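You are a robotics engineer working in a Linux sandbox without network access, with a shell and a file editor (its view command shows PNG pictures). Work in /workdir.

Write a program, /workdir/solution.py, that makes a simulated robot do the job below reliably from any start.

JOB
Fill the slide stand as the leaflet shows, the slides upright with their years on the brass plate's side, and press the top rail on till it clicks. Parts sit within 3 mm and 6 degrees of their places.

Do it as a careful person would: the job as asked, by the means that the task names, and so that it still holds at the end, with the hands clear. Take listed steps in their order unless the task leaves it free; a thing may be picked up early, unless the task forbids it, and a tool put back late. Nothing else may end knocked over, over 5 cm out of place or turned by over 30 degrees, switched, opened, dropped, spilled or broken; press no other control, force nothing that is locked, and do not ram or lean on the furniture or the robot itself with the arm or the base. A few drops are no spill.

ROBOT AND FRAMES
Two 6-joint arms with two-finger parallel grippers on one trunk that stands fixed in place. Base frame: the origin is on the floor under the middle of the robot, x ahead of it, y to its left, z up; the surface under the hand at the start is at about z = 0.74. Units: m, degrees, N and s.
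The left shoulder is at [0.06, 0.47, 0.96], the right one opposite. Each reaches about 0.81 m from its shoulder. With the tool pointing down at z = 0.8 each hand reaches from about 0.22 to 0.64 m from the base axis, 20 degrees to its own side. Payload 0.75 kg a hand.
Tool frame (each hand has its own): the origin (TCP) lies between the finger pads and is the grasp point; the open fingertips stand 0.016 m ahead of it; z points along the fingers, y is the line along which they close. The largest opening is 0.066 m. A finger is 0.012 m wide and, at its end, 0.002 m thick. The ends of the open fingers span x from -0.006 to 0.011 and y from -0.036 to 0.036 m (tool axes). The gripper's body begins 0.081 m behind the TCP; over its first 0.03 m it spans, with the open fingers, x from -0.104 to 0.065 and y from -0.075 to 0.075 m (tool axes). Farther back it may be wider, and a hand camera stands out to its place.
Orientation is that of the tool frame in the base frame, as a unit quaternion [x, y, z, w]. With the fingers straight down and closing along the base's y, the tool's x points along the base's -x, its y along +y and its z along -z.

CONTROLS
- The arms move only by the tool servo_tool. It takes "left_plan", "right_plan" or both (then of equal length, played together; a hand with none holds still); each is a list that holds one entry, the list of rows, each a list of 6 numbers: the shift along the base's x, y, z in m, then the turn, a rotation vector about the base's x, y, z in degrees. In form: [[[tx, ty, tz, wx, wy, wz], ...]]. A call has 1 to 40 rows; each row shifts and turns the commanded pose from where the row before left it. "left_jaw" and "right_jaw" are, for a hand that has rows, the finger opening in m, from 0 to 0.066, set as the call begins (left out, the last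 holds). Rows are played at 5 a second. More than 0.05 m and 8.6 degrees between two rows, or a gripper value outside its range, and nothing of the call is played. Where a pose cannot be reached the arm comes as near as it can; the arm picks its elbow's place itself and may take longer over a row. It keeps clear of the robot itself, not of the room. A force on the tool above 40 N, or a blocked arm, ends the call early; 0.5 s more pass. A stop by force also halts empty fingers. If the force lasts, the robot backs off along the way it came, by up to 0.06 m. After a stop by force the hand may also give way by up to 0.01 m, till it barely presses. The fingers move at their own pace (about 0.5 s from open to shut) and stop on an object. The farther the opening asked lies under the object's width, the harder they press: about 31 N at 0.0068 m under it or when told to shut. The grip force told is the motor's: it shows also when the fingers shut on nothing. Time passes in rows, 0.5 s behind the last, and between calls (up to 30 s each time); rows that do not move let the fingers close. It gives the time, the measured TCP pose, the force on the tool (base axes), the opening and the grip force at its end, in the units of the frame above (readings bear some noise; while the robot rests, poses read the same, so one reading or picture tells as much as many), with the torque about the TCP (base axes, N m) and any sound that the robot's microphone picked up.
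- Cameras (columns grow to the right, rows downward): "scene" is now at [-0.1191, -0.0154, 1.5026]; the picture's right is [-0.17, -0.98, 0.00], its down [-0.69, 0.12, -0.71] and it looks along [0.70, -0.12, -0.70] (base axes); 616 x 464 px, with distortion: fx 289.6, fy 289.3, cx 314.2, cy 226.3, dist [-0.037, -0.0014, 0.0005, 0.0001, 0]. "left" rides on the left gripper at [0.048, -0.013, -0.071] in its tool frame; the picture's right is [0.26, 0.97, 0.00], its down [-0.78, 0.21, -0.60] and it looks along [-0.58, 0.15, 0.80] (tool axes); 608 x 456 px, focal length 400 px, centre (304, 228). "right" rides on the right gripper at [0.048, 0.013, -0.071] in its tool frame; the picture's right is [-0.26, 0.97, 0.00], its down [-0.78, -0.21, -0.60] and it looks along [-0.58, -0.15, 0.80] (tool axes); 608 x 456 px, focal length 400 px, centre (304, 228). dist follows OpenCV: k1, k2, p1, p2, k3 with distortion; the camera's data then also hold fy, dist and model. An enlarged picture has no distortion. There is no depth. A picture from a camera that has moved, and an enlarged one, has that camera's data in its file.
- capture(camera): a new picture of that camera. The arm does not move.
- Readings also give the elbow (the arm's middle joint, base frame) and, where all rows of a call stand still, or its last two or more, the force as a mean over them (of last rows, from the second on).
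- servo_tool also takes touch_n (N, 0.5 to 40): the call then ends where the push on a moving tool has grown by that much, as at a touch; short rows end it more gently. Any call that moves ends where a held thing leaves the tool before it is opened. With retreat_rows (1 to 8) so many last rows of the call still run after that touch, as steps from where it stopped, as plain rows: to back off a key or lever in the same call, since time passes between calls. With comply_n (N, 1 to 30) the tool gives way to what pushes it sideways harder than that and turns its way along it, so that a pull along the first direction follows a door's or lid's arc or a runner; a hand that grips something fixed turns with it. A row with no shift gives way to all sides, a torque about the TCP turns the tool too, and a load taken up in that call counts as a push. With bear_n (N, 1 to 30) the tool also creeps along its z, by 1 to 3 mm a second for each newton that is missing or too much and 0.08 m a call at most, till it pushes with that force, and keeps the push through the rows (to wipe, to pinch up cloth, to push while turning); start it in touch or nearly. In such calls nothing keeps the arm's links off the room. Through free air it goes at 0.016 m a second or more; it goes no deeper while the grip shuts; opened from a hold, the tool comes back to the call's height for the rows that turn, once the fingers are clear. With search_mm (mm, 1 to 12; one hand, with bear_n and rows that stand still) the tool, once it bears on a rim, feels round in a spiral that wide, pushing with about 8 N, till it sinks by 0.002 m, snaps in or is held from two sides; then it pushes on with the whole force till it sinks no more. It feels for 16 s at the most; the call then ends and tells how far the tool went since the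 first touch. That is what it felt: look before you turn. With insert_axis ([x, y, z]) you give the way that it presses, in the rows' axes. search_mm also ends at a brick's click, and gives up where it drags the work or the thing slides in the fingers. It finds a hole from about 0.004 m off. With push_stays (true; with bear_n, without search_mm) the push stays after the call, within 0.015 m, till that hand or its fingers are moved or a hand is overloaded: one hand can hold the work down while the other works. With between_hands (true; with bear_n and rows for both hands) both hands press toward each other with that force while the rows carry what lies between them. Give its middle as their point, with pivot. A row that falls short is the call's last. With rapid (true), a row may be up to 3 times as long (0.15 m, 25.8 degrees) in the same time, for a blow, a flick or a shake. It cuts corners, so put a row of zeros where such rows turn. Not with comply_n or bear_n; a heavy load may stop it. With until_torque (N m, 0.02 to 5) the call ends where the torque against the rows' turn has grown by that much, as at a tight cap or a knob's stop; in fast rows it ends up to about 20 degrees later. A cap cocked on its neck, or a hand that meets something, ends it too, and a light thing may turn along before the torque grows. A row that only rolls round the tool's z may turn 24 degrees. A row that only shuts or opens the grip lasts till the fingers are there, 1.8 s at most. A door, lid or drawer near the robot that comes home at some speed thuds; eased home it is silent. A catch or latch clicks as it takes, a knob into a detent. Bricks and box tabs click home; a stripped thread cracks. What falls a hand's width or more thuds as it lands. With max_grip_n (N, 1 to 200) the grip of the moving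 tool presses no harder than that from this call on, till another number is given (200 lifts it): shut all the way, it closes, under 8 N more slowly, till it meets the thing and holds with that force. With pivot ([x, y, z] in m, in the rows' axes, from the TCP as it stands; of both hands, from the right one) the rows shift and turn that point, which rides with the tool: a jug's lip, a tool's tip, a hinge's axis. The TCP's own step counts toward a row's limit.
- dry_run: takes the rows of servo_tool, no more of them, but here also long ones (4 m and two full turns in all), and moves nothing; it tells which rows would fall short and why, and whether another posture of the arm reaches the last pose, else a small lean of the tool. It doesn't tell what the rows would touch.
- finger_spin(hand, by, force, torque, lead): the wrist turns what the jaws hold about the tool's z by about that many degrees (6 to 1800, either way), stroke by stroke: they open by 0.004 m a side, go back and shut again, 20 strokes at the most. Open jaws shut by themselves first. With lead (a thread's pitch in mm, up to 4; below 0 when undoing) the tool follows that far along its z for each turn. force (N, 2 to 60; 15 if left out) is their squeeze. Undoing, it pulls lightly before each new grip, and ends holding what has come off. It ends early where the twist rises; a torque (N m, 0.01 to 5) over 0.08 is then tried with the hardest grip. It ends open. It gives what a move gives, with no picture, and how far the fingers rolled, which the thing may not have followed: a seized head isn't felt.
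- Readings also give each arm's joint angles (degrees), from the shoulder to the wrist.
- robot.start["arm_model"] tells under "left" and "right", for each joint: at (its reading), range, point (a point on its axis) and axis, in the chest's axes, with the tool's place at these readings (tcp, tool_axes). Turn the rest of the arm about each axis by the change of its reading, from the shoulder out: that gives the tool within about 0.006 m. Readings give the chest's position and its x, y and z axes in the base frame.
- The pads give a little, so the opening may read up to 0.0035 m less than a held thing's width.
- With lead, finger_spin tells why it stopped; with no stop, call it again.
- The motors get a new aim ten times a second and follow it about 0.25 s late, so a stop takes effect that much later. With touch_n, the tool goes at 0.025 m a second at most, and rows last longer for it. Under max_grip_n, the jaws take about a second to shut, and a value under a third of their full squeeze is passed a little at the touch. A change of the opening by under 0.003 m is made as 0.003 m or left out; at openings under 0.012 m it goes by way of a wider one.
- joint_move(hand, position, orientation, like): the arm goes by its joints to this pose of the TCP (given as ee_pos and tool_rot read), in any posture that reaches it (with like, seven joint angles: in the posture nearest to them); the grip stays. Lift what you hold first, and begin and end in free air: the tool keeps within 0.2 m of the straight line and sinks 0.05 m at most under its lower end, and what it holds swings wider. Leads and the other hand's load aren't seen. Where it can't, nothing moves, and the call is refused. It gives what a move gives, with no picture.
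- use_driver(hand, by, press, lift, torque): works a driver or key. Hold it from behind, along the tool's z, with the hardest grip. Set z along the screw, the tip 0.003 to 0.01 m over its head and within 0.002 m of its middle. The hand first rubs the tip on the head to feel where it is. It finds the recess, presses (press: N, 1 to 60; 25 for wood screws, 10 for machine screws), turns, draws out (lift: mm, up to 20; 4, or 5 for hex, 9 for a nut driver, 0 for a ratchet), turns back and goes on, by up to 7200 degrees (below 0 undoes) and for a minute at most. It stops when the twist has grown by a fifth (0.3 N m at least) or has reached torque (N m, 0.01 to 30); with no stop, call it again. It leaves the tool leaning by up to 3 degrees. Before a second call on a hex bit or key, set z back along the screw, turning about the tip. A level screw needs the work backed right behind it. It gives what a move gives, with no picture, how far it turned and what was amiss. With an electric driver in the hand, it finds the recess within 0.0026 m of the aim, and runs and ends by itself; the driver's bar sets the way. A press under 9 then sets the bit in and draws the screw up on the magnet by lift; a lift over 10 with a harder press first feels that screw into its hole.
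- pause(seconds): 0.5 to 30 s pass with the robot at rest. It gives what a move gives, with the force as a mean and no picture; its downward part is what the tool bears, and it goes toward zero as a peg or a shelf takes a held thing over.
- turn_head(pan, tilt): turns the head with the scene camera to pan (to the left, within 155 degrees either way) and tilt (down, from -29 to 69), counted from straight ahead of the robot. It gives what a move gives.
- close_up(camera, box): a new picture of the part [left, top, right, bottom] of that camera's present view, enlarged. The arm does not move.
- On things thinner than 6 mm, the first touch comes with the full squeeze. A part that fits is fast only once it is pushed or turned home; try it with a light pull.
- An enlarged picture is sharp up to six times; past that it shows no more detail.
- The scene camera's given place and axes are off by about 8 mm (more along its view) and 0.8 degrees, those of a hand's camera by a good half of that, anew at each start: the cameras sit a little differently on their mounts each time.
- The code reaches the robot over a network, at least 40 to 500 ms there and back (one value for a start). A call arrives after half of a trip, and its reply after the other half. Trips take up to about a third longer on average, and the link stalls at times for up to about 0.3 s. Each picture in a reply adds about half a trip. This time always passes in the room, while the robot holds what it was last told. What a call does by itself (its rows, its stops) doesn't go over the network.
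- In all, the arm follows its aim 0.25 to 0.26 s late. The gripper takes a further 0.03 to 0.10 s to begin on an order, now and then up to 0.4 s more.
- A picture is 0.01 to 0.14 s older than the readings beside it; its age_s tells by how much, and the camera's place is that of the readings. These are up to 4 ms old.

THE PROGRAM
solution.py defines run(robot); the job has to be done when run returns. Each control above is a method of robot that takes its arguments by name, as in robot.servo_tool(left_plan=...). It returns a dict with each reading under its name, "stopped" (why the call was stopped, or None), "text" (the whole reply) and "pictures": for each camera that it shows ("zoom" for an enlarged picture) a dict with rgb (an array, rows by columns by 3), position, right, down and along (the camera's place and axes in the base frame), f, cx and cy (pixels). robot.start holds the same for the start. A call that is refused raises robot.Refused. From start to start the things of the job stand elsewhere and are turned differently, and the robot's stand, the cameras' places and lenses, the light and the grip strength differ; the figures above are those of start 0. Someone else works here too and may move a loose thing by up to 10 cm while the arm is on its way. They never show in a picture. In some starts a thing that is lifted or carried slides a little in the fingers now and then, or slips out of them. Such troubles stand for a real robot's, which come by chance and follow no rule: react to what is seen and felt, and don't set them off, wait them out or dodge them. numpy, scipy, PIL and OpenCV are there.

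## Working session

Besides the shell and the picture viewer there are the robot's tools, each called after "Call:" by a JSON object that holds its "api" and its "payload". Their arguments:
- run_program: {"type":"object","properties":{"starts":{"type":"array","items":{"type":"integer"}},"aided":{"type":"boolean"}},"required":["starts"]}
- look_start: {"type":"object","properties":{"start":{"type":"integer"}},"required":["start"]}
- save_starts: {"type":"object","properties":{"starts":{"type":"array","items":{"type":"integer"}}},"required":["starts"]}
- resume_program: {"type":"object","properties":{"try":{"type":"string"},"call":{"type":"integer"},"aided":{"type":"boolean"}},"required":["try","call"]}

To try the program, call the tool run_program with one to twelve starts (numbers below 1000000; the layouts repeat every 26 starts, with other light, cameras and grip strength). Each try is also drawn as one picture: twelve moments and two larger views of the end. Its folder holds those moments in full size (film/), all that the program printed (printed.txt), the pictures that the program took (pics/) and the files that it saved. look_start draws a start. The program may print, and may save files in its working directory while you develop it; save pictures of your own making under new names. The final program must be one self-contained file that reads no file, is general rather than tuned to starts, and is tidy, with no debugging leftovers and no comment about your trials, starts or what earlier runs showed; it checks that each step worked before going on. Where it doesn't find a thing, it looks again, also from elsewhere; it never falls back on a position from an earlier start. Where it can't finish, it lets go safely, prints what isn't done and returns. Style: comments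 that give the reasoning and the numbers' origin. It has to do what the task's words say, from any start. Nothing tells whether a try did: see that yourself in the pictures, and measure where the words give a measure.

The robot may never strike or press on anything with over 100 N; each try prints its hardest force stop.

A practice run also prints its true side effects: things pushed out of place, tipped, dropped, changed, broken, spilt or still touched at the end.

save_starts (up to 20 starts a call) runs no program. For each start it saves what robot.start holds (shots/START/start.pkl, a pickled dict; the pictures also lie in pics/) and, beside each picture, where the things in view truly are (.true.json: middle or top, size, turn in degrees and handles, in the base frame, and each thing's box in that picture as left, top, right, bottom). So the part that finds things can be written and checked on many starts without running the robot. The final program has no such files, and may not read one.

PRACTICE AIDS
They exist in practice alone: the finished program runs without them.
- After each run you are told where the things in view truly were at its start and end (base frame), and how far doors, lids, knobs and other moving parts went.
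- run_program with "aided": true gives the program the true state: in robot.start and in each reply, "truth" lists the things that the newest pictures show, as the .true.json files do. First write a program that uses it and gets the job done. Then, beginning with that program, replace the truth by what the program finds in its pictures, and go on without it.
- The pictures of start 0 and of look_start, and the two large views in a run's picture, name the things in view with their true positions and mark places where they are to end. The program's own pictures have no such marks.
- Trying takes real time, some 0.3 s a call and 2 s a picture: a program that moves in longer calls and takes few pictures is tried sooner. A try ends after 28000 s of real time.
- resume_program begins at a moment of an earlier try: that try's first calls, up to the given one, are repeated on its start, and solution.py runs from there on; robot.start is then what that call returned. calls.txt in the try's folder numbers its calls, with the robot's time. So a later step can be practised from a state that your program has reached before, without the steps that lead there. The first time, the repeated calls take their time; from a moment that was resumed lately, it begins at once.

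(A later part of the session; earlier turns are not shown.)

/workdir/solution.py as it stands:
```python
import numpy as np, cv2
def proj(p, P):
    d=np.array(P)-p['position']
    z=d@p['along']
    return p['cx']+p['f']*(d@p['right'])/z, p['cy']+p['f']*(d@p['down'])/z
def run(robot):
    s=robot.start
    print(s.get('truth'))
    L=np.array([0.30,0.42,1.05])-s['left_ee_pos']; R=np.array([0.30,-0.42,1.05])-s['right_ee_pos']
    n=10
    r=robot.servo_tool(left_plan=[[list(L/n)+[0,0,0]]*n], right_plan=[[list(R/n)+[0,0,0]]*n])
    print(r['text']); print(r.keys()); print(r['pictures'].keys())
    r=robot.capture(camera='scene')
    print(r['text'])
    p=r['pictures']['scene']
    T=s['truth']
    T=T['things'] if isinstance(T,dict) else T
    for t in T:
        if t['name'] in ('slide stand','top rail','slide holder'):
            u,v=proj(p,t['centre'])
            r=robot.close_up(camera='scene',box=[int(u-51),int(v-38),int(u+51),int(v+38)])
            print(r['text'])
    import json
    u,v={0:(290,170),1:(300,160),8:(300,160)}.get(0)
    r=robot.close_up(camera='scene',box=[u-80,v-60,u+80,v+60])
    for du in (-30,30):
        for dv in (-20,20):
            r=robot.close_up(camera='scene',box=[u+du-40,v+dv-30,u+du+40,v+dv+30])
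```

View /workdir/pics/layouts.png

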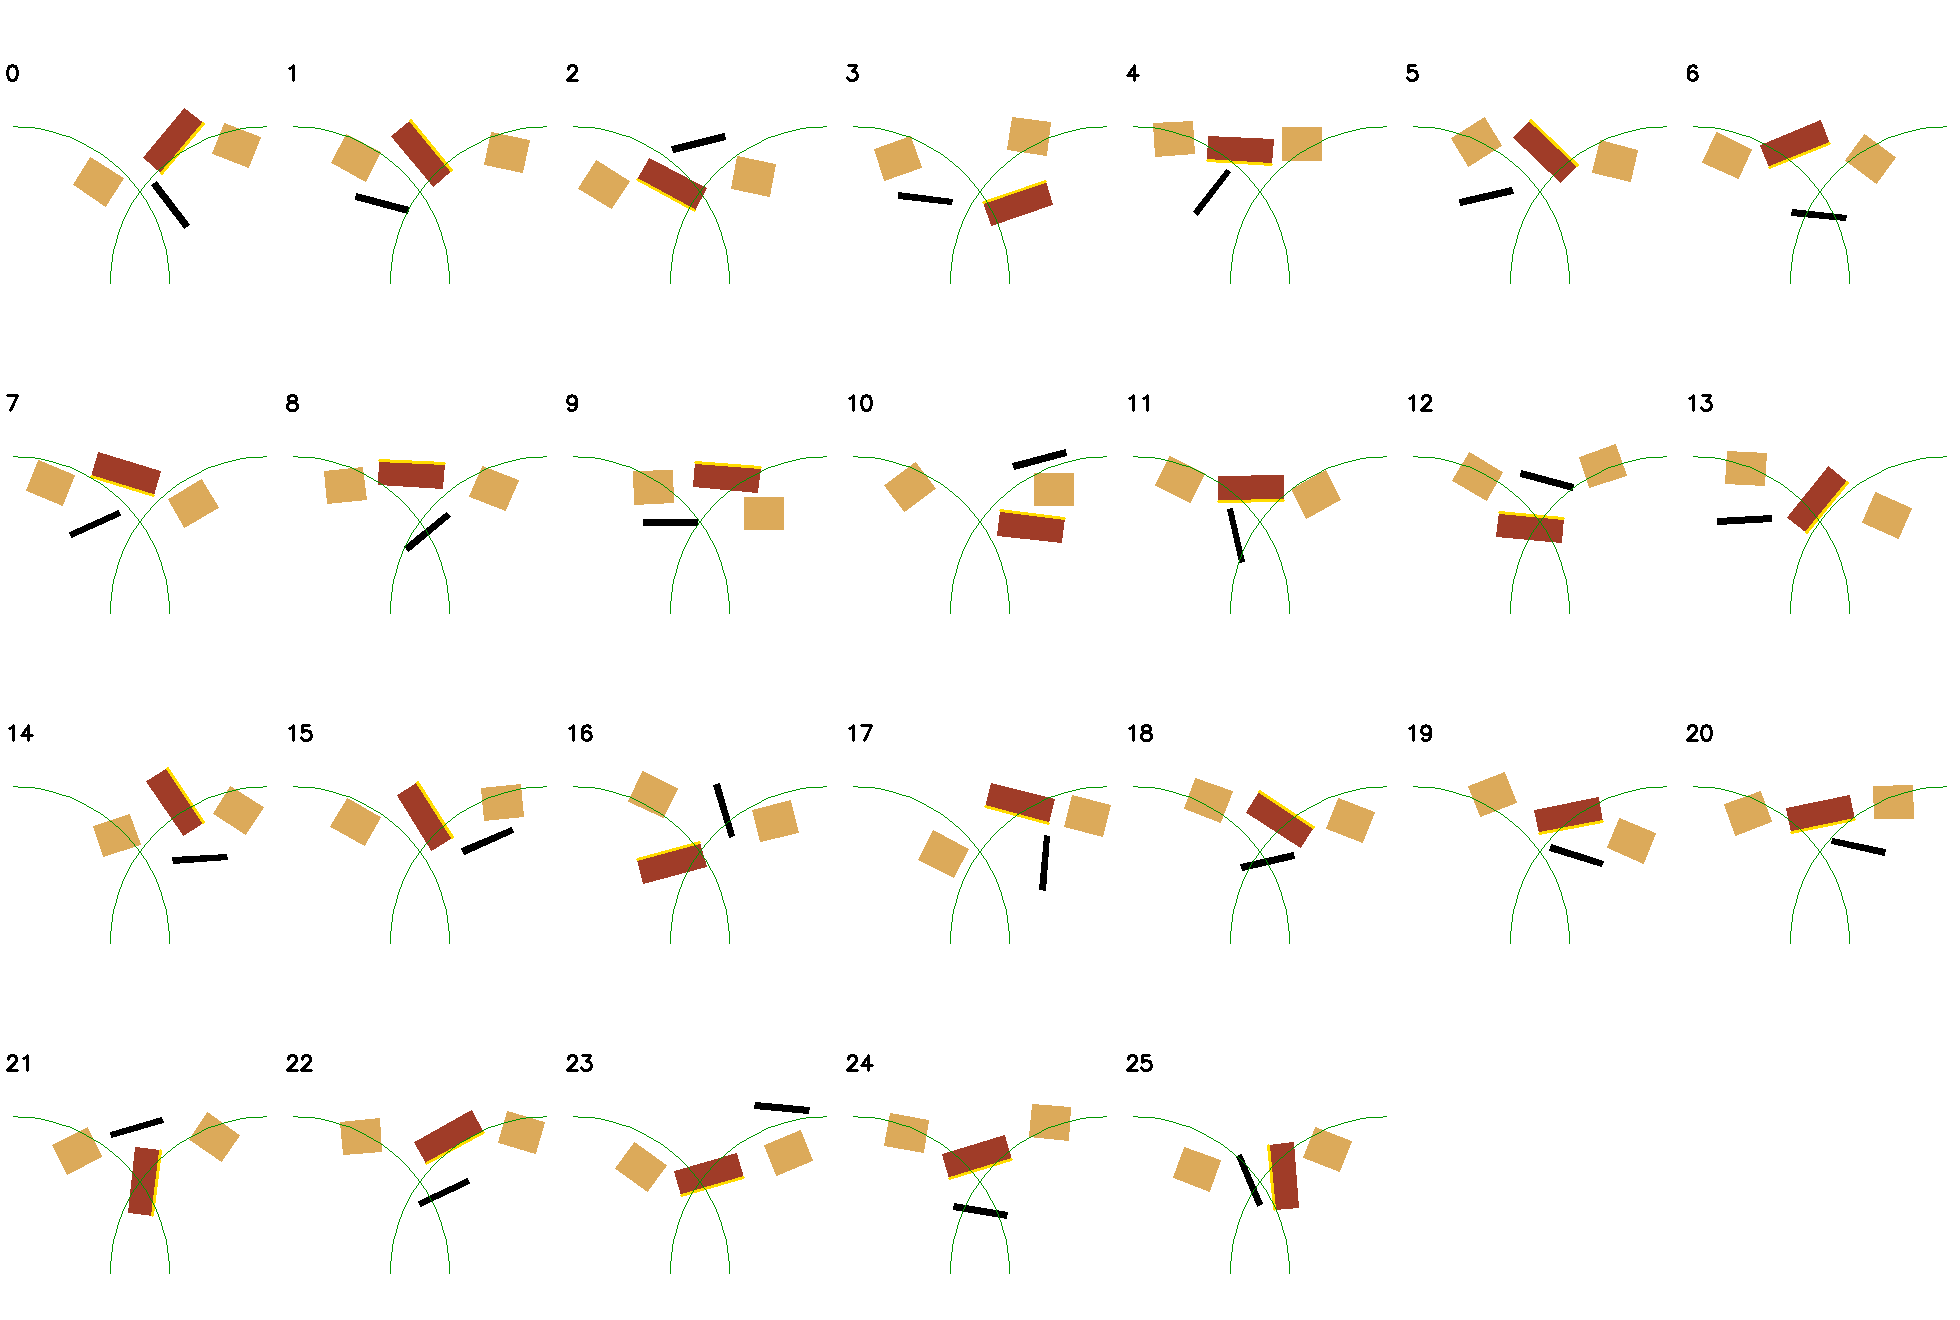

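```bash
cd /workdir/dev; cat > xlib.py <<'EOF'
import numpy as np, cv2, pickle
from scipy.spatial.transform import Rotation as Rot
np.set_printoptions(precision=4,suppress=True,linewidth=160)
def Rz(d): return Rot.from_euler('z',d,degrees=True).as_matrix()
def Ry(d): return Rot.from_euler('y',d,degrees=True).as_matrix()
def Rx(d): return Rot.from_euler('x',d,degrees=True).as_matrix()
DOWN=np.diag([-1.,1,-1])
def rv(R): return np.degrees(Rot.from_matrix(R).as_rotvec())
def proj(p,P):
    d=np.array(P)-p['position']; z=d@p['along']
    return p['cx']+p['f']*(d@p['right'])/z, p['cy']+p['f']*(d@p['down'])/z
class X:
    def __init__(s,robot):
        s.robot=robot; s.r=robot.start; s.log=[]; s.n=0
        s.cmd={h:s.pose(h) for h in ('left','right')}
        s.T={}
        s.truth(robot.start)
    def truth(s,r):
        T=r.get('truth') or []
        for t in T:
            n=t['name']
            if 'framed' in n: n=n.split()[0]
            elif n=='slide stand': n='stand'
            elif n=='top rail': n='rail'
            elif n=='slide holder': n='HL' if t['centre'][1]>0 else 'HR'
            s.T[n]=t
    def call(s,name,**k):
        r=getattr(s.robot,name)(**k); s.n+=1
        if 'left_ee_pos' in r: s.r=r
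        s.truth(r)
        e={kk:v for kk,v in r.items() if kk!='pictures'}
        e['pictures']={c:{kk:vv for kk,vv in p.items() if kk!='rgb'} for c,p in r.get('pictures',{}).items()}
        s.log.append((s.n,name,k,e,{h:(s.cmd[h][0].copy(),s.cmd[h][1].copy()) for h in s.cmd},s.r))
        return r
    def save(s):
        pickle.dump([(a,b,c,d,e,{k:v for k,v in f.items() if k!='pictures'}) for a,b,c,d,e,f in s.log],open('log.pkl','wb'))
    def pose(s,h): return np.array(s.r[h+'_ee_pos']),Rot.from_quat(s.r[h+'_tool_rot']).as_matrix()
    def go(s,h,p=None,R=None,jaw=None,v=0.03,w=7,extra=0,**k):
        p0,R0=s.cmd[h]
        p=p0 if p is None else np.array(p,float); R=R0 if R is None else R
        d=p-p0; t=rv(R@R0.T)
        n=max(1,int(np.ceil(max(np.linalg.norm(d)/v,np.linalg.norm(t)/w))))
        rows=[[float(x) for x in np.r_[d/n,t/n]]]*n+[[0.]*6]*extra
        s.cmd[h]=(p,R)
        while rows:
            a={h+'_plan':[rows[:40]]}
            if jaw is not None: a[h+'_jaw']=jaw
            r=s.call('servo_tool',**a,**k); rows=rows[40:]
            if r['stopped']: print('STOP',r['stopped']); break
        return r
    def rel(s,h,d,**k): return s.go(h,s.cmd[h][0]+d,**k)
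    def show(s,h,tag=''):
        p,R=s.pose(h); pc,Rc=s.cmd[h]
        print(s.n,tag,'t',s.r['time_s'],'p',p,'err mm',np.round((p-pc)*1e3,1),'rot',np.round(rv(R@Rc.T),2),'F',s.r[h+'_force'],'w',s.r[h+'_width'],s.r[h+'_finger_force'])
    def cap(s,c):
        return s.call('capture',camera=c)['pictures'][c]
    def zoom(s,c,u,v,z):
        W,H=(616,464) if c=='scene' else (608,456)
        w,h=W/z/2,H/z/2
        u=np.clip(u,w,W-w); v=np.clip(v,h,H-h)
        return s.call('close_up',camera=c,box=[int(round(u-w)),int(round(v-h)),int(round(u+w)),int(round(v+h))])['pictures']['zoom']
EOF
cat > e1.py <<'EOF'
def run(robot):
    x=X(robot); h='right'
    st=x.T['stand']; c=np.array(st['centre']); yaw=st['yaw']
    x.go('left',[0.3,0.35,1.05])
    R=Rz(yaw)@DOWN
    x.go(h,[c[0],c[1],0.98]); x.go(h,R=R); x.show(h)
    x.go(h,[c[0],c[1],0.92]); x.show(h); print(x.r['text'])
    x.go(h,extra=2); x.show(h,'still')
    for ax in range(3):
        for sg in (1,-1):
            for i in range(6):
                d=np.zeros(3); d[ax]=0.001*sg
                x.rel(h,d); x.show(h,f'ax{ax} {sg}')
    p=x.cap(h)
    for dx in (-0.09,-0.03,0.03):
        u,v=proj(p,c+Rz(yaw)@[dx,0,0.066]); x.zoom(h,u,v,4)
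    x.go(h,jaw=0.0,extra=3); x.show(h); x.cap(h)
    x.go(h,jaw=0.066,extra=3)
    x.go(h,[c[0],c[1],0.95]); x.go(h,R=Rz(yaw-90)@DOWN); x.go(h,[c[0],c[1],0.91]);x.show(h)
    p=x.cap(h)
    for dx in (-0.03,0.03):
        u,v=proj(p,c+Rz(yaw)@[dx,0,0.066]); x.zoom(h,u,v,4)
    x.go(h,[0.33,-0.05,1.05]); x.go(h,R=DOWN)
    p=x.cap('scene'); u,v=proj(p,[0.33,-0.05,1.10]); x.zoom('scene',u,v,3)
    x.go(h,R=Rz(90)@DOWN)
    x.zoom('scene',u,v,3)
    x.go(h,R=Rz(-0)@DOWN)
    x.go(h,R=Rz(-90)@DOWN); print(x.r['text'])
    x.zoom('scene',u,v,3)
    x.save()
EOF
cat xlib.py e1.py > ../solution.py
cat > sheet.py <<'EOF'
import sys,glob
from PIL import Image, ImageDraw
def sheet(fs,out,cols=3,scale=1.0,gain=1.0):
    w,h=int(616*scale),int(464*scale)
    W=Image.new('RGB',(w*min(cols,len(fs)),h*((len(fs)+cols-1)//cols)))
    for i,f in enumerate(fs):
        im=Image.open(f).convert('RGB')
        if gain!=1: im=im.point(lambda v:int(255*(v/255)**(1/gain)))
        if scale!=1: im=im.resize((int(im.width*scale),int(im.height*scale)),Image.LANCZOS)
        ImageDraw.Draw(im).text((4,4),f.split('/')[-1],fill=(255,0,0))
        W.paste(im,((i%cols)*w,(i//cols)*h))
    W.save(out)
if __name__=='__main__':
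    run=sys.argv[1]; o=dict(a.split('=') for a in sys.argv[2:] if '=' in a); ids=[a for a in sys.argv[2:] if '=' not in a]
    d=glob.glob(f'/workdir/runs/{run}*')[0]
    fs=sorted(glob.glob(d+'/pics/*.png'),key=lambda f:int(f.split('/')[-1].split('_')[0]))
    num=lambda f:int(f.split('/')[-1].split('_')[0])
    if ids:
        keep=[]
        for a in ids:
            lo,hi=(a.split('-')+[a])[:2]
            keep+=[f for f in fs if int(lo)<=num(f)<=int(hi)]
        fs=keep
    else: fs=[f for f in fs if num(f)>0]
    sheet(fs,'/workdir/pics/s.png',int(o.get('c',3)),float(o.get('s',1)),float(o.get('g',1)))
EOF
```

```text
(no output)
```

Call:
{"api": "run_program", "payload": {"starts": [3], "aided": true}}

```text
start 3: the program ran to its end; ended at 59 s after 63 calls; force stops 0; side effects: none; picture: runs/005_start3/film.png
truly, at the start (base frame, m): slide stand middle [0.356, -0.142, 0.806], turned 109.0 degrees; red framed slide middle [0.565, -0.216, 0.773], turned -98.0 degrees; yellow framed slide middle [0.556, 0.316, 0.773], turned -71.0 degrees; blue framed slide middle [0.477, 0.329, 0.773], turned -71.0 degrees; green framed slide middle [0.64, -0.188, 0.773], turned -98.0 degrees; white framed slide middle [0.576, -0.141, 0.773], turned -98.0 degrees; purple framed slide middle [0.502, 0.257, 0.773], turned -71.0 degrees; top rail middle [0.374, 0.203, 0.749], turned -97.0 degrees; slide holder middle [0.523, 0.305, 0.749], turned -71.0 degrees; slide holder middle [0.605, -0.183, 0.749], turned -98.0 degrees
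truly, at the end (base frame, m): slide stand middle [0.356, -0.142, 0.806], turned 109.0 degrees; red framed slide middle [0.565, -0.216, 0.773], turned -98.0 degrees; yellow framed slide middle [0.556, 0.316, 0.773], turned -71.0 degrees; blue framed slide middle [0.477, 0.329, 0.773], turned -71.0 degrees; green framed slide middle [0.64, -0.188, 0.773], turned -98.0 degrees; white framed slide middle [0.576, -0.141, 0.773], turned -98.0 degrees; purple framed slide middle [0.502, 0.257, 0.773], turned -71.0 degrees; top rail middle [0.374, 0.203, 0.749], turned -97.0 degrees; slide holder middle [0.523, 0.305, 0.749], turned -71.0 degrees; slide holder middle [0.605, -0.183, 0.749], turned -98.0 degrees
 p [ 0.3556 -0.1416  0.9194] err mm [-0.4  0.4 -1.6] rot [-0.73  1.93  0.12] F [5.6, 8.3, 1.4] w 0.0659 0.0
31 ax2 1 t 28.8 p [ 0.355  -0.1422  0.9184] err mm [-1.  -0.2 -3.6] rot [-0.83  2.    0.06] F [5.1, 6.0, -1.3] w 0.0659 0.1
32 ax2 1 t 29.5 p [ 0.3547 -0.1425  0.9185] err mm [-1.3 -0.5 -4.5] rot [-0.92  2.06  0.06] F [3.6, 5.1, -2.4] w 0.0659 0.0
33 ax2 1 t 30.3 p [ 0.3543 -0.1427  0.9188] err mm [-1.7 -0.7 -5.2] rot [-1.11  2.2   0.06] F [0.5, 1.9, -4.1] w 0.0659 0.0
34 ax2 1 t 31.1 p [ 0.354  -0.1431  0.919 ] err mm [-2.  -1.1 -6. ] rot [-1.13  2.36  0.06] F [0.9, 1.0, -4.7] w 0.0659 0.0
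35 ax2 1 t 31.9 p [ 0.3537 -0.1435  0.9191] err mm [-2.3 -1.5 -6.9] rot [-1.32  2.49  0.06] F [-0.7, -1.3, -5.7] w 0.0659 0.0
36 ax2 -1 t 32.6 p [ 0.3538 -0.1435  0.9193] err mm [-2.2 -1.5 -5.7] rot [-1.23  2.42  0.06] F [2.6, 3.8, -3.1] w 0.0659 0.1
37 ax2 -1 t 33.4 p [ 0.3541 -0.1431  0.9194] err mm [-1.9 -1.1 -4.6] rot [-1.13  2.36  0.06] F [3.5, 4.4, -0.9] w 0.0659 0.1
38 ax2 -1 t 34.2 p [ 0.3544 -0.143   0.9193] err mm [-1.6 -1.  -3.7] rot [-1.04  2.29 -0.04] F [1.8, 3.3, -0.8] w 0.0659 0.1
39 ax2 -1 t 35.0 p [ 0.3548 -0.1426  0.9193] err mm [-1.2 -0.6 -2.7] rot [-0.92  2.06 -0.04] F [5.2, 5.6, 0.4] w 0.0659 0.2
40 ax2 -1 t 35.9 p [ 0.355  -0.1423  0.9195] err mm [-1.  -0.3 -1.5] rot [-0.83  2.   -0.04] F [5.5, 6.6, 1.5] w 0.0659 0.1
41 ax2 -1 t 36.6 p [ 0.3552 -0.1421  0.9193] err mm [-0.8 -0.1 -0.7] rot [-0.73  1.93 -0.04] F [3.7, 4.5, 1.9] w 0.0659 0.1
46  t 38.9 p [ 0.3554 -0.1419  0.9186] err mm [-0.6  0.1 -1.4] rot [-0.64  1.86  0.12] F [5.5, 7.1, 0.5] w 0.0 26.0
51  t 45.8 p [ 0.3571 -0.1429  0.9159] err mm [ 1.1 -0.9  5.9] rot [0.7  0.   0.23] F [0.5, 2.0, 4.8] w 0.0659 0.0
time_s: 59.1
left_ee_pos: [0.2991, 0.3495, 1.0515]
left_tool_rot: [0.002, 1.0, 0.002, -0.004]
left_force: [0.5, -0.6, 1.4]
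left_wrist_torque: [0.03, 0.09, 0.02]
left_width: 0.0659
left_finger_force: 0.0
left_joint angles: [26.7, -16.9, 0.0, 109.4, 0.1, 88.1, 26.5]
left_elbow: [0.0331, 0.4831, 1.2641]
right_ee_pos: [0.3313, -0.05, 1.0487]
right_tool_rot: [0.706, 0.708, -0.006, 0.011]
right_force: [-1.0, -2.2, 0.4]
right_wrist_torque: [-0.2, 0.26, 0.03]
right_width: 0.0659
right_finger_force: 0.1
right_joint angles: [57.5, 32.4, 0.0, 44.6, -1.1, 103.9, 147.1]
right_elbow: [0.1729, -0.2921, 1.1812]
right joints allow a turn about the tool's z of: [20.0, -320.0]
chest position: [0.0, 0.0, 0.96]
chest axes: [[1.0, 0.0, 0.0], [0.0, 1.0, 0.0], [0.0, 0.0, 1.0]]
head pan, tilt: [7.8, 47.8]
```

```bash
cd /workdir; ls runs/005_start3; grep -E "^[0-9]+ " runs/005_start3/printed.txt | head -34 | cut -c1-125; python3 dev/sheet.py 005 g=1.5
```

```text
calls.txt
film
film.png
log.pkl
pics
printed.txt
solution.py
3  t 6.3 p [ 0.3544 -0.1431  0.9811] err mm [-1.6 -1.1  1.1] rot [-0.55  1.8  -0.2 ] F [-8.3, -8.8, -3.9] w 0.0659 0.0
4  t 7.3 p [ 0.3554 -0.143   0.9259] err mm [-0.6 -1.   5.9] rot [-0.15  1.37 -0.04] F [0.3, 0.7, 4.5] w 0.0659 0.1
5 still t 8.5 p [ 0.3557 -0.1428  0.9247] err mm [-0.3 -0.8  4.7] rot [-0.15  1.37 -0.04] F [0.5, 0.0, 3.2] w 0.0659 0.1
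6 ax0 1 t 9.3 p [ 0.3555 -0.1427  0.9239] err mm [-1.5 -0.7  3.9] rot [-0.33  1.5  -0.04] F [-3.3, -4.2, 1.8] w 0.0659 0.0
7 ax0 1 t 10.1 p [ 0.3556 -0.143   0.923 ] err mm [-2.4 -1.   3. ] rot [-0.36  1.66  0.12] F [-4.7, -6.5, 0.2] w 0.0659 0.0
8 ax0 1 t 10.9 p [ 0.3565 -0.1426  0.9212] err mm [-2.5 -0.6  1.2] rot [-0.45  1.73  0.12] F [-9.1, -10.0, -1.3] w 0.0659 0.0
9 ax0 1 t 11.6 p [ 0.3576 -0.143   0.9207] err mm [-2.4 -1.   0.7] rot [-0.45  1.73  0.12] F [-9.7, -10.0, -1.5] w 0.0659 0.1
10 ax0 1 t 12.4 p [ 0.3584 -0.1423  0.9211] err mm [-2.6 -0.3  1.1] rot [-0.45  1.73  0.12] F [-8.7, -9.1, -2.5] w 0.0659 0.0
11 ax0 1 t 13.2 p [ 0.3596 -0.1436  0.9209] err mm [-2.4 -1.6  0.9] rot [-0.55  1.8  -0.04] F [-8.6, -8.8, -1.0] w 0.0659 0.0
12 ax0 -1 t 14.0 p [ 0.3596 -0.1436  0.9209] err mm [-1.4 -1.6  0.9] rot [-0.55  1.8  -0.04] F [-6.8, -8.0, -1.9] w 0.0659 0.
13 ax0 -1 t 14.8 p [ 0.3596 -0.1436  0.921 ] err mm [-0.4 -1.6  1. ] rot [-0.55  1.8  -0.04] F [-3.6, -4.1, -0.7] w 0.0659 0.
14 ax0 -1 t 15.5 p [ 0.3596 -0.1436  0.9209] err mm [ 0.6 -1.6  0.9] rot [-0.55  1.8  -0.04] F [1.4, 3.3, 1.2] w 0.0659 0.1
15 ax0 -1 t 16.3 p [ 0.3593 -0.1439  0.9205] err mm [ 1.3 -1.9  0.5] rot [-0.64  1.86 -0.04] F [5.4, 6.2, 2.1] w 0.0659 0.1
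16 ax0 -1 t 17.1 p [ 0.3588 -0.1441  0.9196] err mm [ 1.8 -2.1 -0.4] rot [-0.64  1.87 -0.1 ] F [5.2, 6.3, 3.2] w 0.0659 0.0
17 ax0 -1 t 17.9 p [ 0.3572 -0.1433  0.9189] err mm [ 1.2 -1.3 -1.1] rot [-0.73  1.93 -0.04] F [7.2, 6.0, 1.1] w 0.0659 0.1
18 ax1 1 t 18.6 p [ 0.3569 -0.1431  0.9187] err mm [ 0.9 -2.1 -1.3] rot [-0.73  1.93 -0.04] F [6.8, 6.0, 1.3] w 0.0659 0.0
19 ax1 1 t 19.4 p [ 0.3564 -0.1431  0.9189] err mm [ 0.4 -3.1 -1.1] rot [-0.73  1.93 -0.04] F [1.3, -0.3, 0.8] w 0.0659 0.0
20 ax1 1 t 20.2 p [ 0.3556 -0.1419  0.9188] err mm [-0.4 -2.9 -1.2] rot [-0.73  1.93 -0.04] F [-4.0, -4.5, -1.7] w 0.0659 0.0
21 ax1 1 t 21.0 p [ 0.3552 -0.1414  0.9189] err mm [-0.8 -3.4 -1.1] rot [-0.73  1.93 -0.1 ] F [-6.4, -7.0, -2.5] w 0.0659 0.0
22 ax1 1 t 21.8 p [ 0.3556 -0.1397  0.9204] err mm [-0.4 -2.7  0.4] rot [-0.45  1.73 -0.1 ] F [-8.9, -9.8, -1.5] w 0.0659 0.0
23 ax1 1 t 22.5 p [ 0.3556 -0.1396  0.9205] err mm [-0.4 -3.6  0.5] rot [-0.64  1.87 -0.1 ] F [-7.4, -9.4, -2.0] w 0.0659 0.0
24 ax1 -1 t 23.3 p [ 0.3556 -0.1395  0.9205] err mm [-0.4 -2.5  0.5] rot [-0.55  1.8  -0.1 ] F [-3.5, -4.5, -1.0] w 0.0659 0.
25 ax1 -1 t 24.1 p [ 0.3556 -0.1395  0.9205] err mm [-0.4 -1.5  0.5] rot [-0.55  1.8  -0.1 ] F [-1.0, -1.9, -0.8] w 0.0659 0.
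26 ax1 -1 t 24.9 p [ 0.3556 -0.1395  0.9205] err mm [-0.4 -0.5  0.5] rot [-0.55  1.8  -0.04] F [1.5, 1.8, 0.8] w 0.0659 0.1
27 ax1 -1 t 25.6 p [ 0.3556 -0.1396  0.9204] err mm [-0.4  0.4  0.4] rot [-0.55  1.8   0.06] F [3.8, 5.9, 2.2] w 0.0659 0.1
28 ax1 -1 t 26.4 p [ 0.3555 -0.1397  0.9203] err mm [-0.5  1.3  0.3] rot [-0.71  1.77  0.06] F [3.4, 5.3, 2.2] w 0.0659 0.1
29 ax1 -1 t 27.2 p [ 0.3557 -0.1414  0.9195] err mm [-0.3  0.6 -0.5] rot [-0.67  2.02 -0.04] F [5.4, 6.8, 2.3] w 0.0659 0.0
30 ax2 1 t 28.0 p [ 0.3556 -0.1416  0.9194] err mm [-0.4  0.4 -1.6] rot [-0.73  1.93  0.12] F [5.6, 8.3, 1.4] w 0.0659 0.0
31 ax2 1 t 28.8 p [ 0.355  -0.1422  0.9184] err mm [-1.  -0.2 -3.6] rot [-0.83  2.    0.06] F [5.1, 6.0, -1.3] w 0.0659 0.1
32 ax2 1 t 29.5 p [ 0.3547 -0.1425  0.9185] err mm [-1.3 -0.5 -4.5] rot [-0.92  2.06  0.06] F [3.6, 5.1, -2.4] w 0.0659 0.0
33 ax2 1 t 30.3 p [ 0.3543 -0.1427  0.9188] err mm [-1.7 -0.7 -5.2] rot [-1.11  2.2   0.06] F [0.5, 1.9, -4.1] w 0.0659 0.0
34 ax2 1 t 31.1 p [ 0.354  -0.1431  0.919 ] err mm [-2.  -1.1 -6. ] rot [-1.13  2.36  0.06] F [0.9, 1.0, -4.7] w 0.0659 0.0
35 ax2 1 t 31.9 p [ 0.3537 -0.1435  0.9191] err mm [-2.3 -1.5 -6.9] rot [-1.32  2.49  0.06] F [-0.7, -1.3, -5.7] w 0.0659 0.0
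36 ax2 -1 t 32.6 p [ 0.3538 -0.1435  0.9193] err mm [-2.2 -1.5 -5.7] rot [-1.23  2.42  0.06] F [2.6, 3.8, -3.1] w 0.0659 0.1
```

View /workdir/pics/s.png

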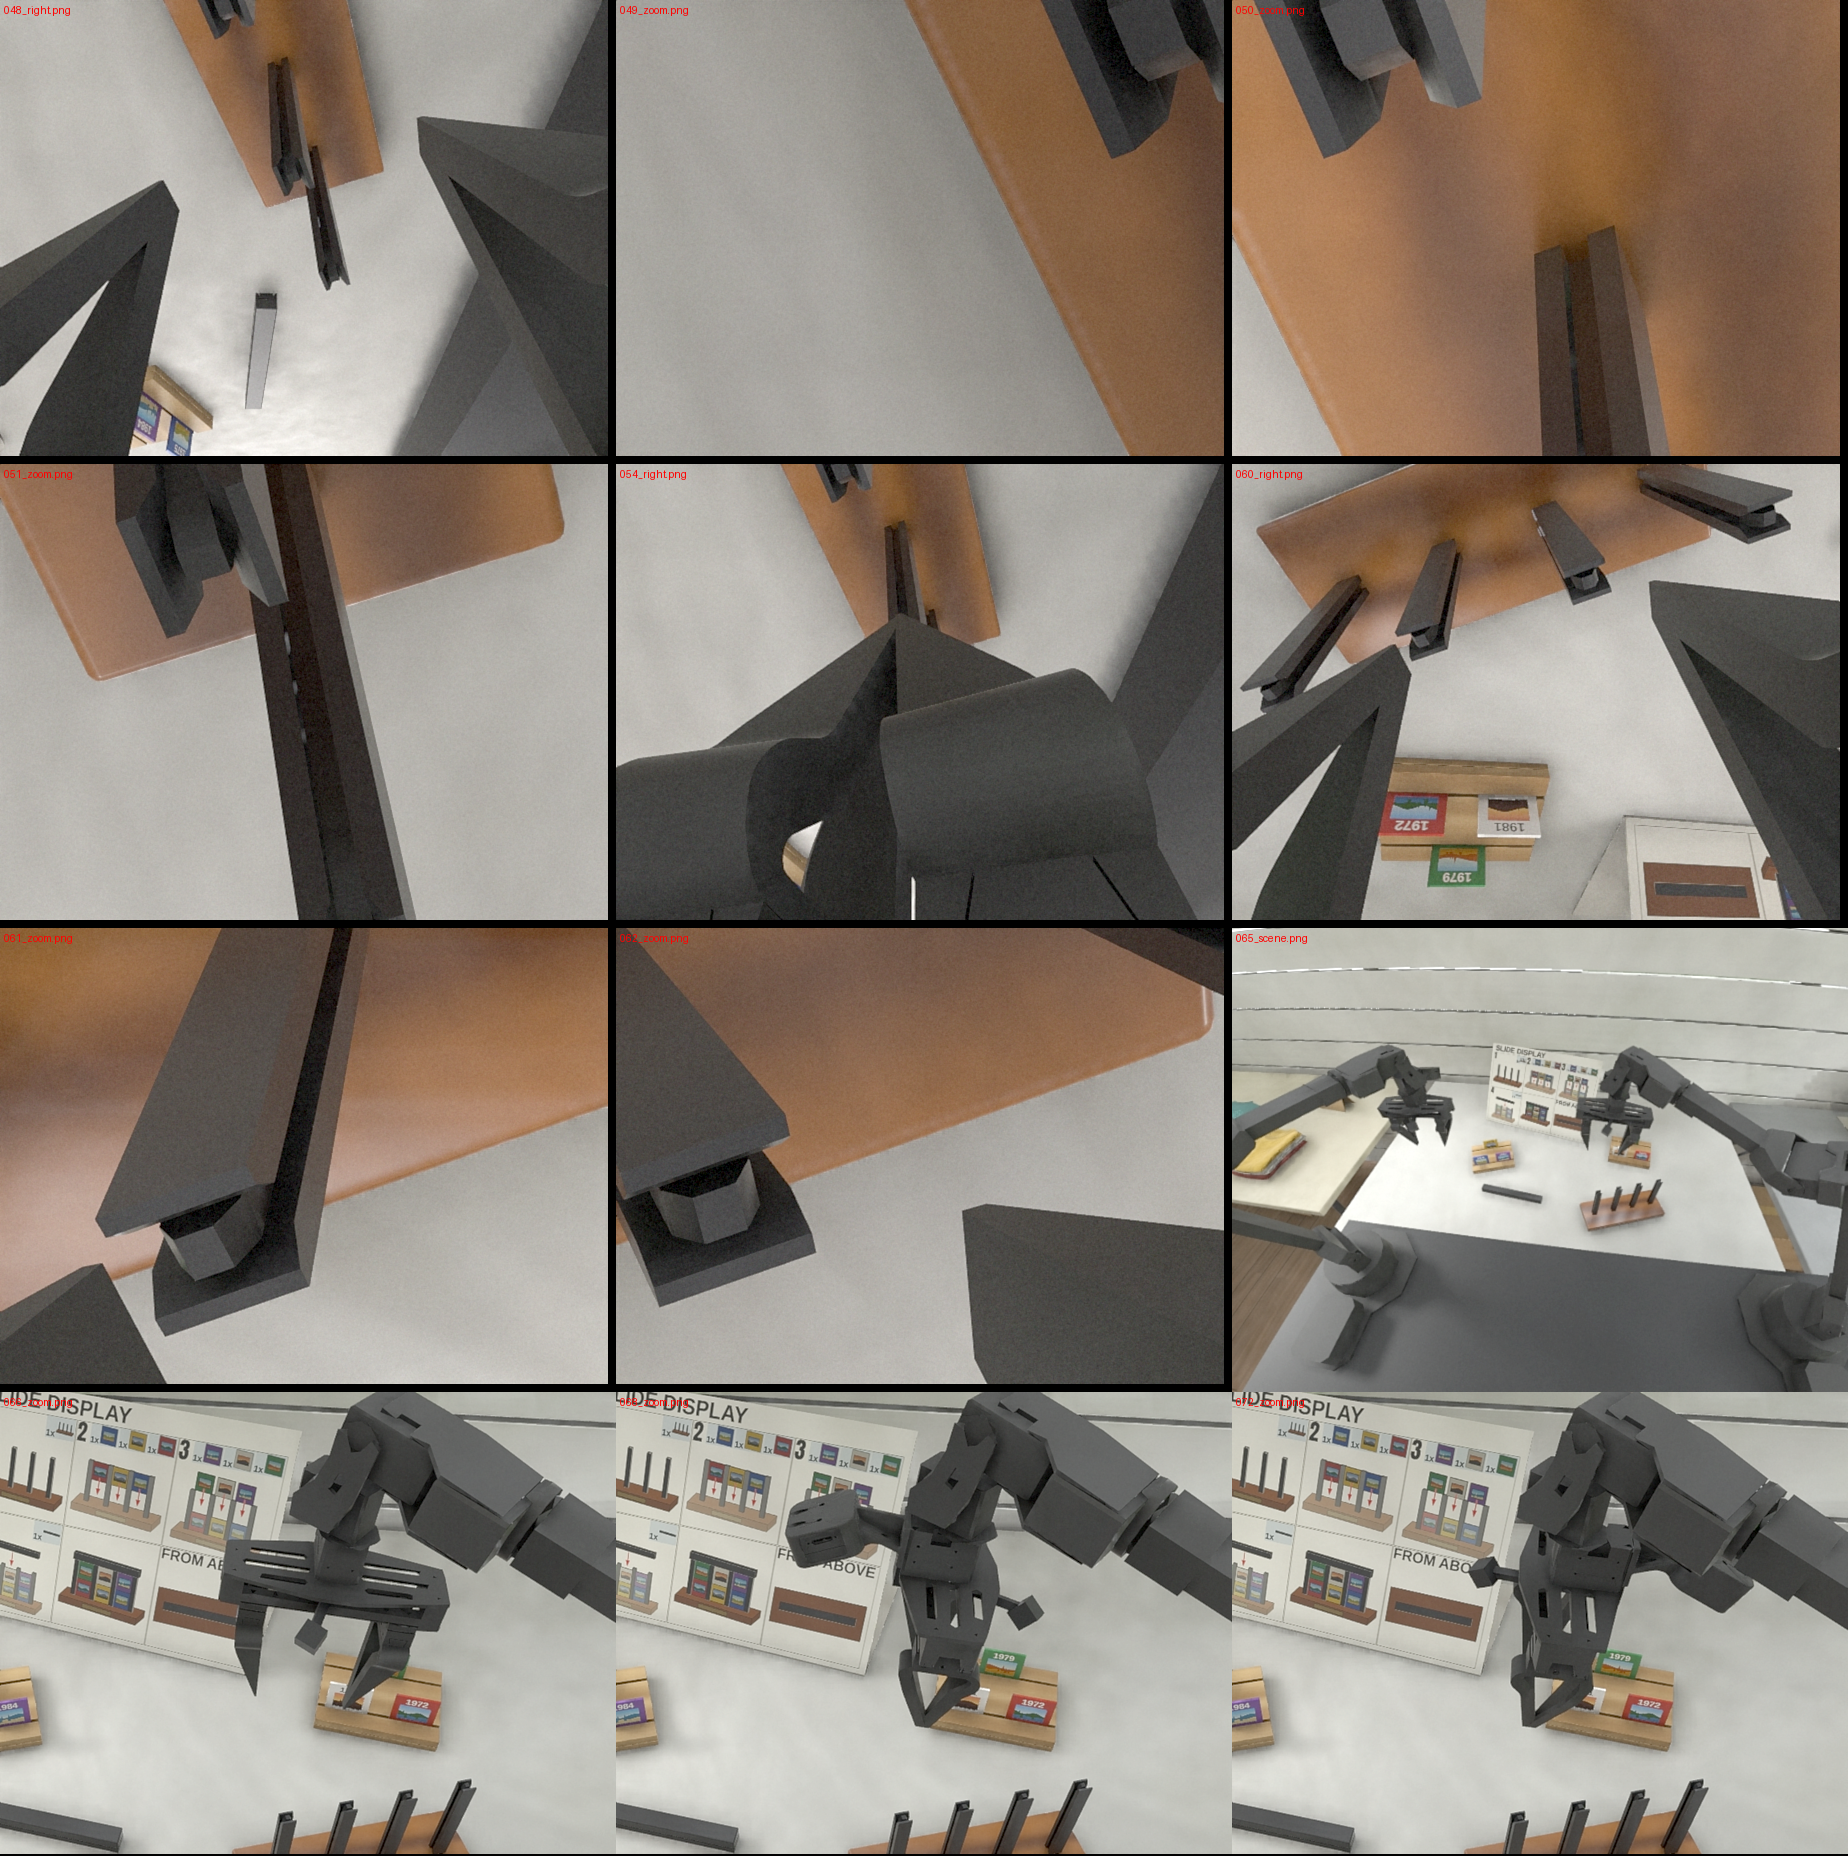

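```bash
cd /workdir/dev; cat > kin0.py <<'EOF'
import pickle, numpy as np
from xlib import *
def make_fk(m):
    idx=[0,1,3,4,5,6]
    at=np.array(m['at'])[idx]; P=np.array(m['point'])[idx]+[0,0,.96]; A=np.array(m['axis'])[idx]
    A=A/np.linalg.norm(A,axis=1)[:,None]
    tcp=np.array(m['tcp'])+[0,0,.96]; R0=Rot.from_matrix(np.array(m['tool_axes']).T).as_matrix()
    def fk(q):
        p,R=tcp.copy(),R0.copy()
        for j in range(5,-1,-1):
            Q=Rot.from_rotvec(A[j]*np.radians(q[j]-at[j])).as_matrix()
            p=P[j]+Q@(p-P[j]); R=Q@R
        return p,R
    return fk
from scipy.optimize import least_squares
def ik(fk,p,R,q0):
    def f(q):
        a,B=fk(q); return np.r_[(a-p)*1e3,rv(B@R.T)*3]
    return least_squares(f,q0).x
if __name__=='__main__':
    for s in (0,3,7):
      st=pickle.load(open(f'/workdir/shots/{s}/start.pkl','rb'))
      for h in ('left','right'):
        m=st['arm_model'][h]; fk=make_fk(m)
        print(h,'zero',fk(np.zeros(6))[0],fk(np.zeros(6))[1].round(3).tolist())
    st=pickle.load(open('/workdir/shots/3/start.pkl','rb')); h='right'; fk=make_fk(st['arm_model'][h])
    for n,name,k,e,cmd,r in pickle.load(open('/workdir/runs/005_start3/log.pkl','rb')):
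        if name!='servo_tool': continue
        q=np.array(e[h+'_joint angles'])[[0,1,3,4,5,6]]
        p=np.array(e[h+'_ee_pos']); R=Rot.from_quat(e[h+'_tool_rot']).as_matrix()
        a,B=fk(q)
        qc=ik(fk,*cmd[h],q); qr=ik(fk,p,R,q)
        print(n,q,'fk',((a-p)*1e3).round(1),'cmd-read',(qc-qr).round(2))
EOF
python3 kin0.py
```

```text
left zero [0.1194 0.47   1.7598] [[1.0, 0.001, -0.001], [-0.001, 1.0, -0.0], [0.001, 0.0, 1.0]]
right zero [ 0.1194 -0.4699  1.7598] [[1.0, -0.001, -0.001], [0.001, 1.0, 0.0], [0.001, -0.0, 1.0]]
left zero [0.1196 0.47   1.7598] [[1.0, 0.001, -0.001], [-0.001, 1.0, -0.0], [0.001, 0.0, 1.0]]
right zero [ 0.1194 -0.47    1.7599] [[1.0, -0.001, -0.001], [0.001, 1.0, -0.0], [0.001, 0.0, 1.0]]
left zero [0.1194 0.4699 1.7596] [[1.0, 0.001, -0.001], [-0.001, 1.0, -0.0], [0.001, 0.0, 1.0]]
right zero [ 0.1194 -0.47    1.7596] [[1.0, -0.001, -0.001], [0.001, 1.0, -0.0], [0.001, 0.0, 1.0]]
1 [51.4 13.3 82.1 -0.1 85.4 51.1] fk [-0.4  0.1 -0.4] cmd-read [ 0.08  0.01 -0.05 -0.05  0.29  0.08]
2 [47.9 17.2 82.  -0.1 81.7 47.7] fk [-0.3 -0.2 -0.5] cmd-read [ 0.13  0.66 -0.66 -0.08  0.08  0.15]
3 [ 47.6  18.1  80.8   0.9  82.9 -61.4] fk [-0.1  0.2 -0.6] cmd-read [ 0.38 -0.7   1.24 -0.97 -2.16  0.32]
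4 [ 47.5  20.3  88.1   0.9  72.7 -61.8] fk [0.1 0.1 0.3] cmd-read [ 0.44 -0.08  1.3  -0.96 -2.26  0.7 ]
5 [ 47.5  20.4  88.2   0.9  72.5 -61.8] fk [-0.1 -0.   0.3] cmd-read [ 0.45 -0.22  1.28 -0.96 -2.1   0.72]
6 [ 47.5  20.5  88.2   0.9  72.5 -61.8] fk [ 0.1 -0.2  0.3] cmd-read [ 0.32 -0.28  1.21 -0.93 -2.2   0.57]
7 [ 47.5  20.7  88.2   0.9  72.5 -61.9] fk [-0.1  0.  -0.3] cmd-read [ 0.3  -0.27  1.01 -1.03 -2.14  0.75]
8 [ 47.4  21.1  87.9   0.9  72.6 -62. ] fk [ 0.2 -0.2 -0.1] cmd-read [ 0.25 -0.5   1.   -1.01 -2.02  0.69]
9 [ 47.3  21.2  87.8   0.9  72.6 -62.1] fk [-0.   0.   0.1] cmd-read [ 0.29 -0.49  0.89 -1.01 -1.91  0.73]
10 [ 47.2  21.3  87.5   0.9  72.8 -62.1] fk [ 0.3 -0.6  0.4] cmd-read [ 0.21 -0.53  1.04 -1.01 -2.02  0.65]
11 [ 47.1  21.4  87.5   0.9  72.8 -62.3] fk [-0.4  0.1 -0.2] cmd-read [ 0.34 -0.47  0.9  -0.99 -2.06  0.61]
12 [ 47.1  21.4  87.5   0.9  72.8 -62.3] fk [-0.4  0.1 -0.2] cmd-read [ 0.43 -0.59  1.09 -0.99 -2.13  0.7 ]
13 [ 47.1  21.4  87.4   0.9  72.8 -62.3] fk [-0.1  0.5  0.2] cmd-read [ 0.53 -0.71  1.3  -0.99 -2.22  0.8 ]
14 [ 47.1  21.4  87.4   0.9  72.8 -62.3] fk [-0.1  0.5  0.3] cmd-read [ 0.62 -0.84  1.48 -0.99 -2.27  0.89]
15 [ 47.1  21.4  87.5   0.9  72.8 -62.3] fk [-0.1  0.4  0.2] cmd-read [ 0.71 -0.98  1.62 -0.97 -2.38  0.98]
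16 [ 47.1  21.4  87.7   0.9  72.7 -62.2] fk [-0.1  0.1  0.1] cmd-read [ 0.78 -1.07  1.58 -0.98 -2.25  0.98]
17 [ 47.3  21.4  87.9   0.9  72.6 -62. ] fk [-0.1 -0.2 -0.2] cmd-read [ 0.65 -1.21  1.66 -0.97 -2.3   0.92]
18 [ 47.3  21.4  87.9   0.9  72.6 -62. ] fk [ 0.2 -0.4  0. ] cmd-read [ 0.69 -1.08  1.41 -0.97 -2.18  0.96]
19 [ 47.4  21.4  87.9   0.9  72.6 -61.9] fk [ 0.1  0.2 -0.2] cmd-read [ 0.73 -0.87  1.13 -0.97 -2.1   1.  ]
20 [ 47.6  21.4  87.9   0.9  72.6 -61.7] fk [-0.2 -0.  -0.1] cmd-read [ 0.63 -0.81  1.   -0.98 -2.04  0.91]
21 [ 47.7  21.4  87.9   0.9  72.6 -61.6] fk [-0.4  0.  -0.2] cmd-read [ 0.64 -0.69  0.83 -0.98 -1.99  0.85]
22 [ 47.8  21.4  87.5   0.9  72.6 -61.5] fk [0.  0.4 0.3] cmd-read [ 0.63 -0.52  0.87 -1.03 -1.86  0.85]
23 [ 47.8  21.5  87.5   0.9  72.7 -61.5] fk [-0.2 -0.1 -0.6] cmd-read [ 0.7  -0.53  0.92 -1.   -2.12  0.91]
24 [ 47.8  21.5  87.4   0.9  72.7 -61.5] fk [ 0.1  0.2 -0.1] cmd-read [ 0.61 -0.61  1.04 -1.01 -2.05  0.82]
25 [ 47.8  21.5  87.4   0.9  72.7 -61.5] fk [ 0.1  0.2 -0.1] cmd-read [ 0.53 -0.74  1.25 -1.01 -2.12  0.74]
26 [ 47.8  21.5  87.4   0.9  72.7 -61.5] fk [ 0.1  0.2 -0.1] cmd-read [ 0.44 -0.88  1.46 -1.01 -2.2   0.72]
27 [ 47.8  21.5  87.5   1.   72.7 -61.6] fk [-0.5  0.2 -0.5] cmd-read [ 0.36 -1.01  1.65 -1.01 -2.26  0.73]
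28 [ 47.8  21.5  87.5   1.   72.7 -61.6] fk [-0.4  0.3 -0.4] cmd-read [ 0.22 -1.19  1.91 -0.88 -2.44  0.55]
29 [ 47.6  21.5  87.7   1.   72.7 -61.8] fk [-0.1  0.2 -0.5] cmd-read [ 0.39 -1.26  1.85 -1.09 -2.45  0.7 ]
30 [ 47.6  21.5  87.7   1.   72.7 -61.8] fk [-0.   0.4 -0.4] cmd-read [ 0.35 -1.28  1.66 -0.97 -2.23  0.78]
31 [ 47.6  21.4  87.9   1.   72.7 -61.8] fk [-0.1  0.3  0.4] cmd-read [ 0.34 -1.33  1.32 -0.96 -1.96  0.7 ]
32 [ 47.6  21.4  87.9   1.   72.8 -61.8] fk [-0.   0.3  0.3] cmd-read [ 0.33 -1.38  1.22 -0.95 -1.92  0.68]
33 [ 47.6  21.4  87.9   1.   73.  -61.8] fk [-0.1 -0.   0. ] cmd-read [ 0.29 -1.49  1.25 -0.92 -2.06  0.64]
34 [ 47.6  21.4  87.9   1.   73.2 -61.8] fk [-0.3 -0.1 -0.2] cmd-read [ 0.35 -1.53  1.15 -1.02 -2.05  0.72]
35 [ 47.6  21.4  87.9   1.   73.4 -61.8] fk [-0.4 -0.2 -0.2] cmd-read [ 0.34 -1.64  1.14 -0.99 -2.15  0.7 ]
36 [ 47.6  21.4  87.8   1.   73.4 -61.8] fk [-0.2  0.1  0. ] cmd-read [ 0.35 -1.51  1.17 -1.   -2.21  0.72]
37 [ 47.6  21.4  87.8   1.   73.3 -61.8] fk [-0.3  0.  -0.1] cmd-read [ 0.35 -1.46  1.32 -1.02 -2.29  0.73]
38 [ 47.6  21.4  87.8   1.   73.2 -61.8] fk [-0.3  0.2  0. ] cmd-read [ 0.38 -1.38  1.37 -1.03 -2.31  0.67]
39 [ 47.6  21.3  87.8   1.   73.  -61.8] fk [-0.2  0.3  0.8] cmd-read [ 0.35 -1.26  1.4  -0.95 -2.22  0.61]
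40 [ 47.6  21.3  87.9   1.   72.8 -61.8] fk [-0.3  0.2  0. ] cmd-read [ 0.35 -1.18  1.52 -0.96 -2.3   0.61]
41 [ 47.6  21.3  87.9   1.   72.7 -61.8] fk [-0.2  0.2  0.2] cmd-read [ 0.35 -1.1   1.57 -0.98 -2.31  0.63]
46 [ 47.6  21.3  88.1   1.   72.4 -61.9] fk [-0.4  0.  -0.1] cmd-read [ 0.36 -1.13  1.47 -0.99 -2.07  0.8 ]
48 [ 47.6  21.3  88.1   1.   72.3 -62. ] fk [-0.2  0.4  0. ] cmd-read [ 0.37 -1.12  1.44 -0.99 -2.05  0.9 ]
49 [ 47.6  20.   85.9   1.   76.8 -62. ] fk [-0.1  0.2 -0. ] cmd-read [ 0.34 -1.49  0.22 -0.97 -1.39  0.8 ]
50 [47.5 19.5 85.9  0.5 75.7 28.1] fk [ 0.6 -0.4  0.2] cmd-read [ 0.33 -1.04  0.27 -0.45 -0.34  0.79]
51 [47.5 20.2 90.5  0.6 68.9 28.1] fk [-0.1 -0.2 -0.8] cmd-read [ 0.4   0.71  0.09 -0.51 -0.29  0.8 ]
55 [ 57.   31.   47.    0.6 101.8  37.9] fk [ 0.7 -0.2  0.7] cmd-read [ 0.19  0.14 -0.55 -0.58  0.52  0.3 ]
56 [ 57.1  31.6  46.2   0.1 102.2  56.8] fk [ 0.3  0.2 -0.6] cmd-read [ 0.15 -0.31  0.24 -0.06  0.17  0.48]
59 [ 56.9  32.2  44.5   1.  104.1 -32.6] fk [-0.   0.1  0.5] cmd-read [ 0.38 -1.05  1.96 -1.03 -1.75 -0.19]
61 [ 57.   32.3  46.6   0.  102.   56.8] fk [-0.2 -0.2  0. ] cmd-read [ 0.29 -1.17 -0.02 -0.01  0.36  0.52]
62 [ 57.5  32.4  44.6  -1.1 103.9 147.1] fk [ 0.6 -0.3  0.4] cmd-read [-0.31 -1.19  1.77  1.11 -1.52  0.11]
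```

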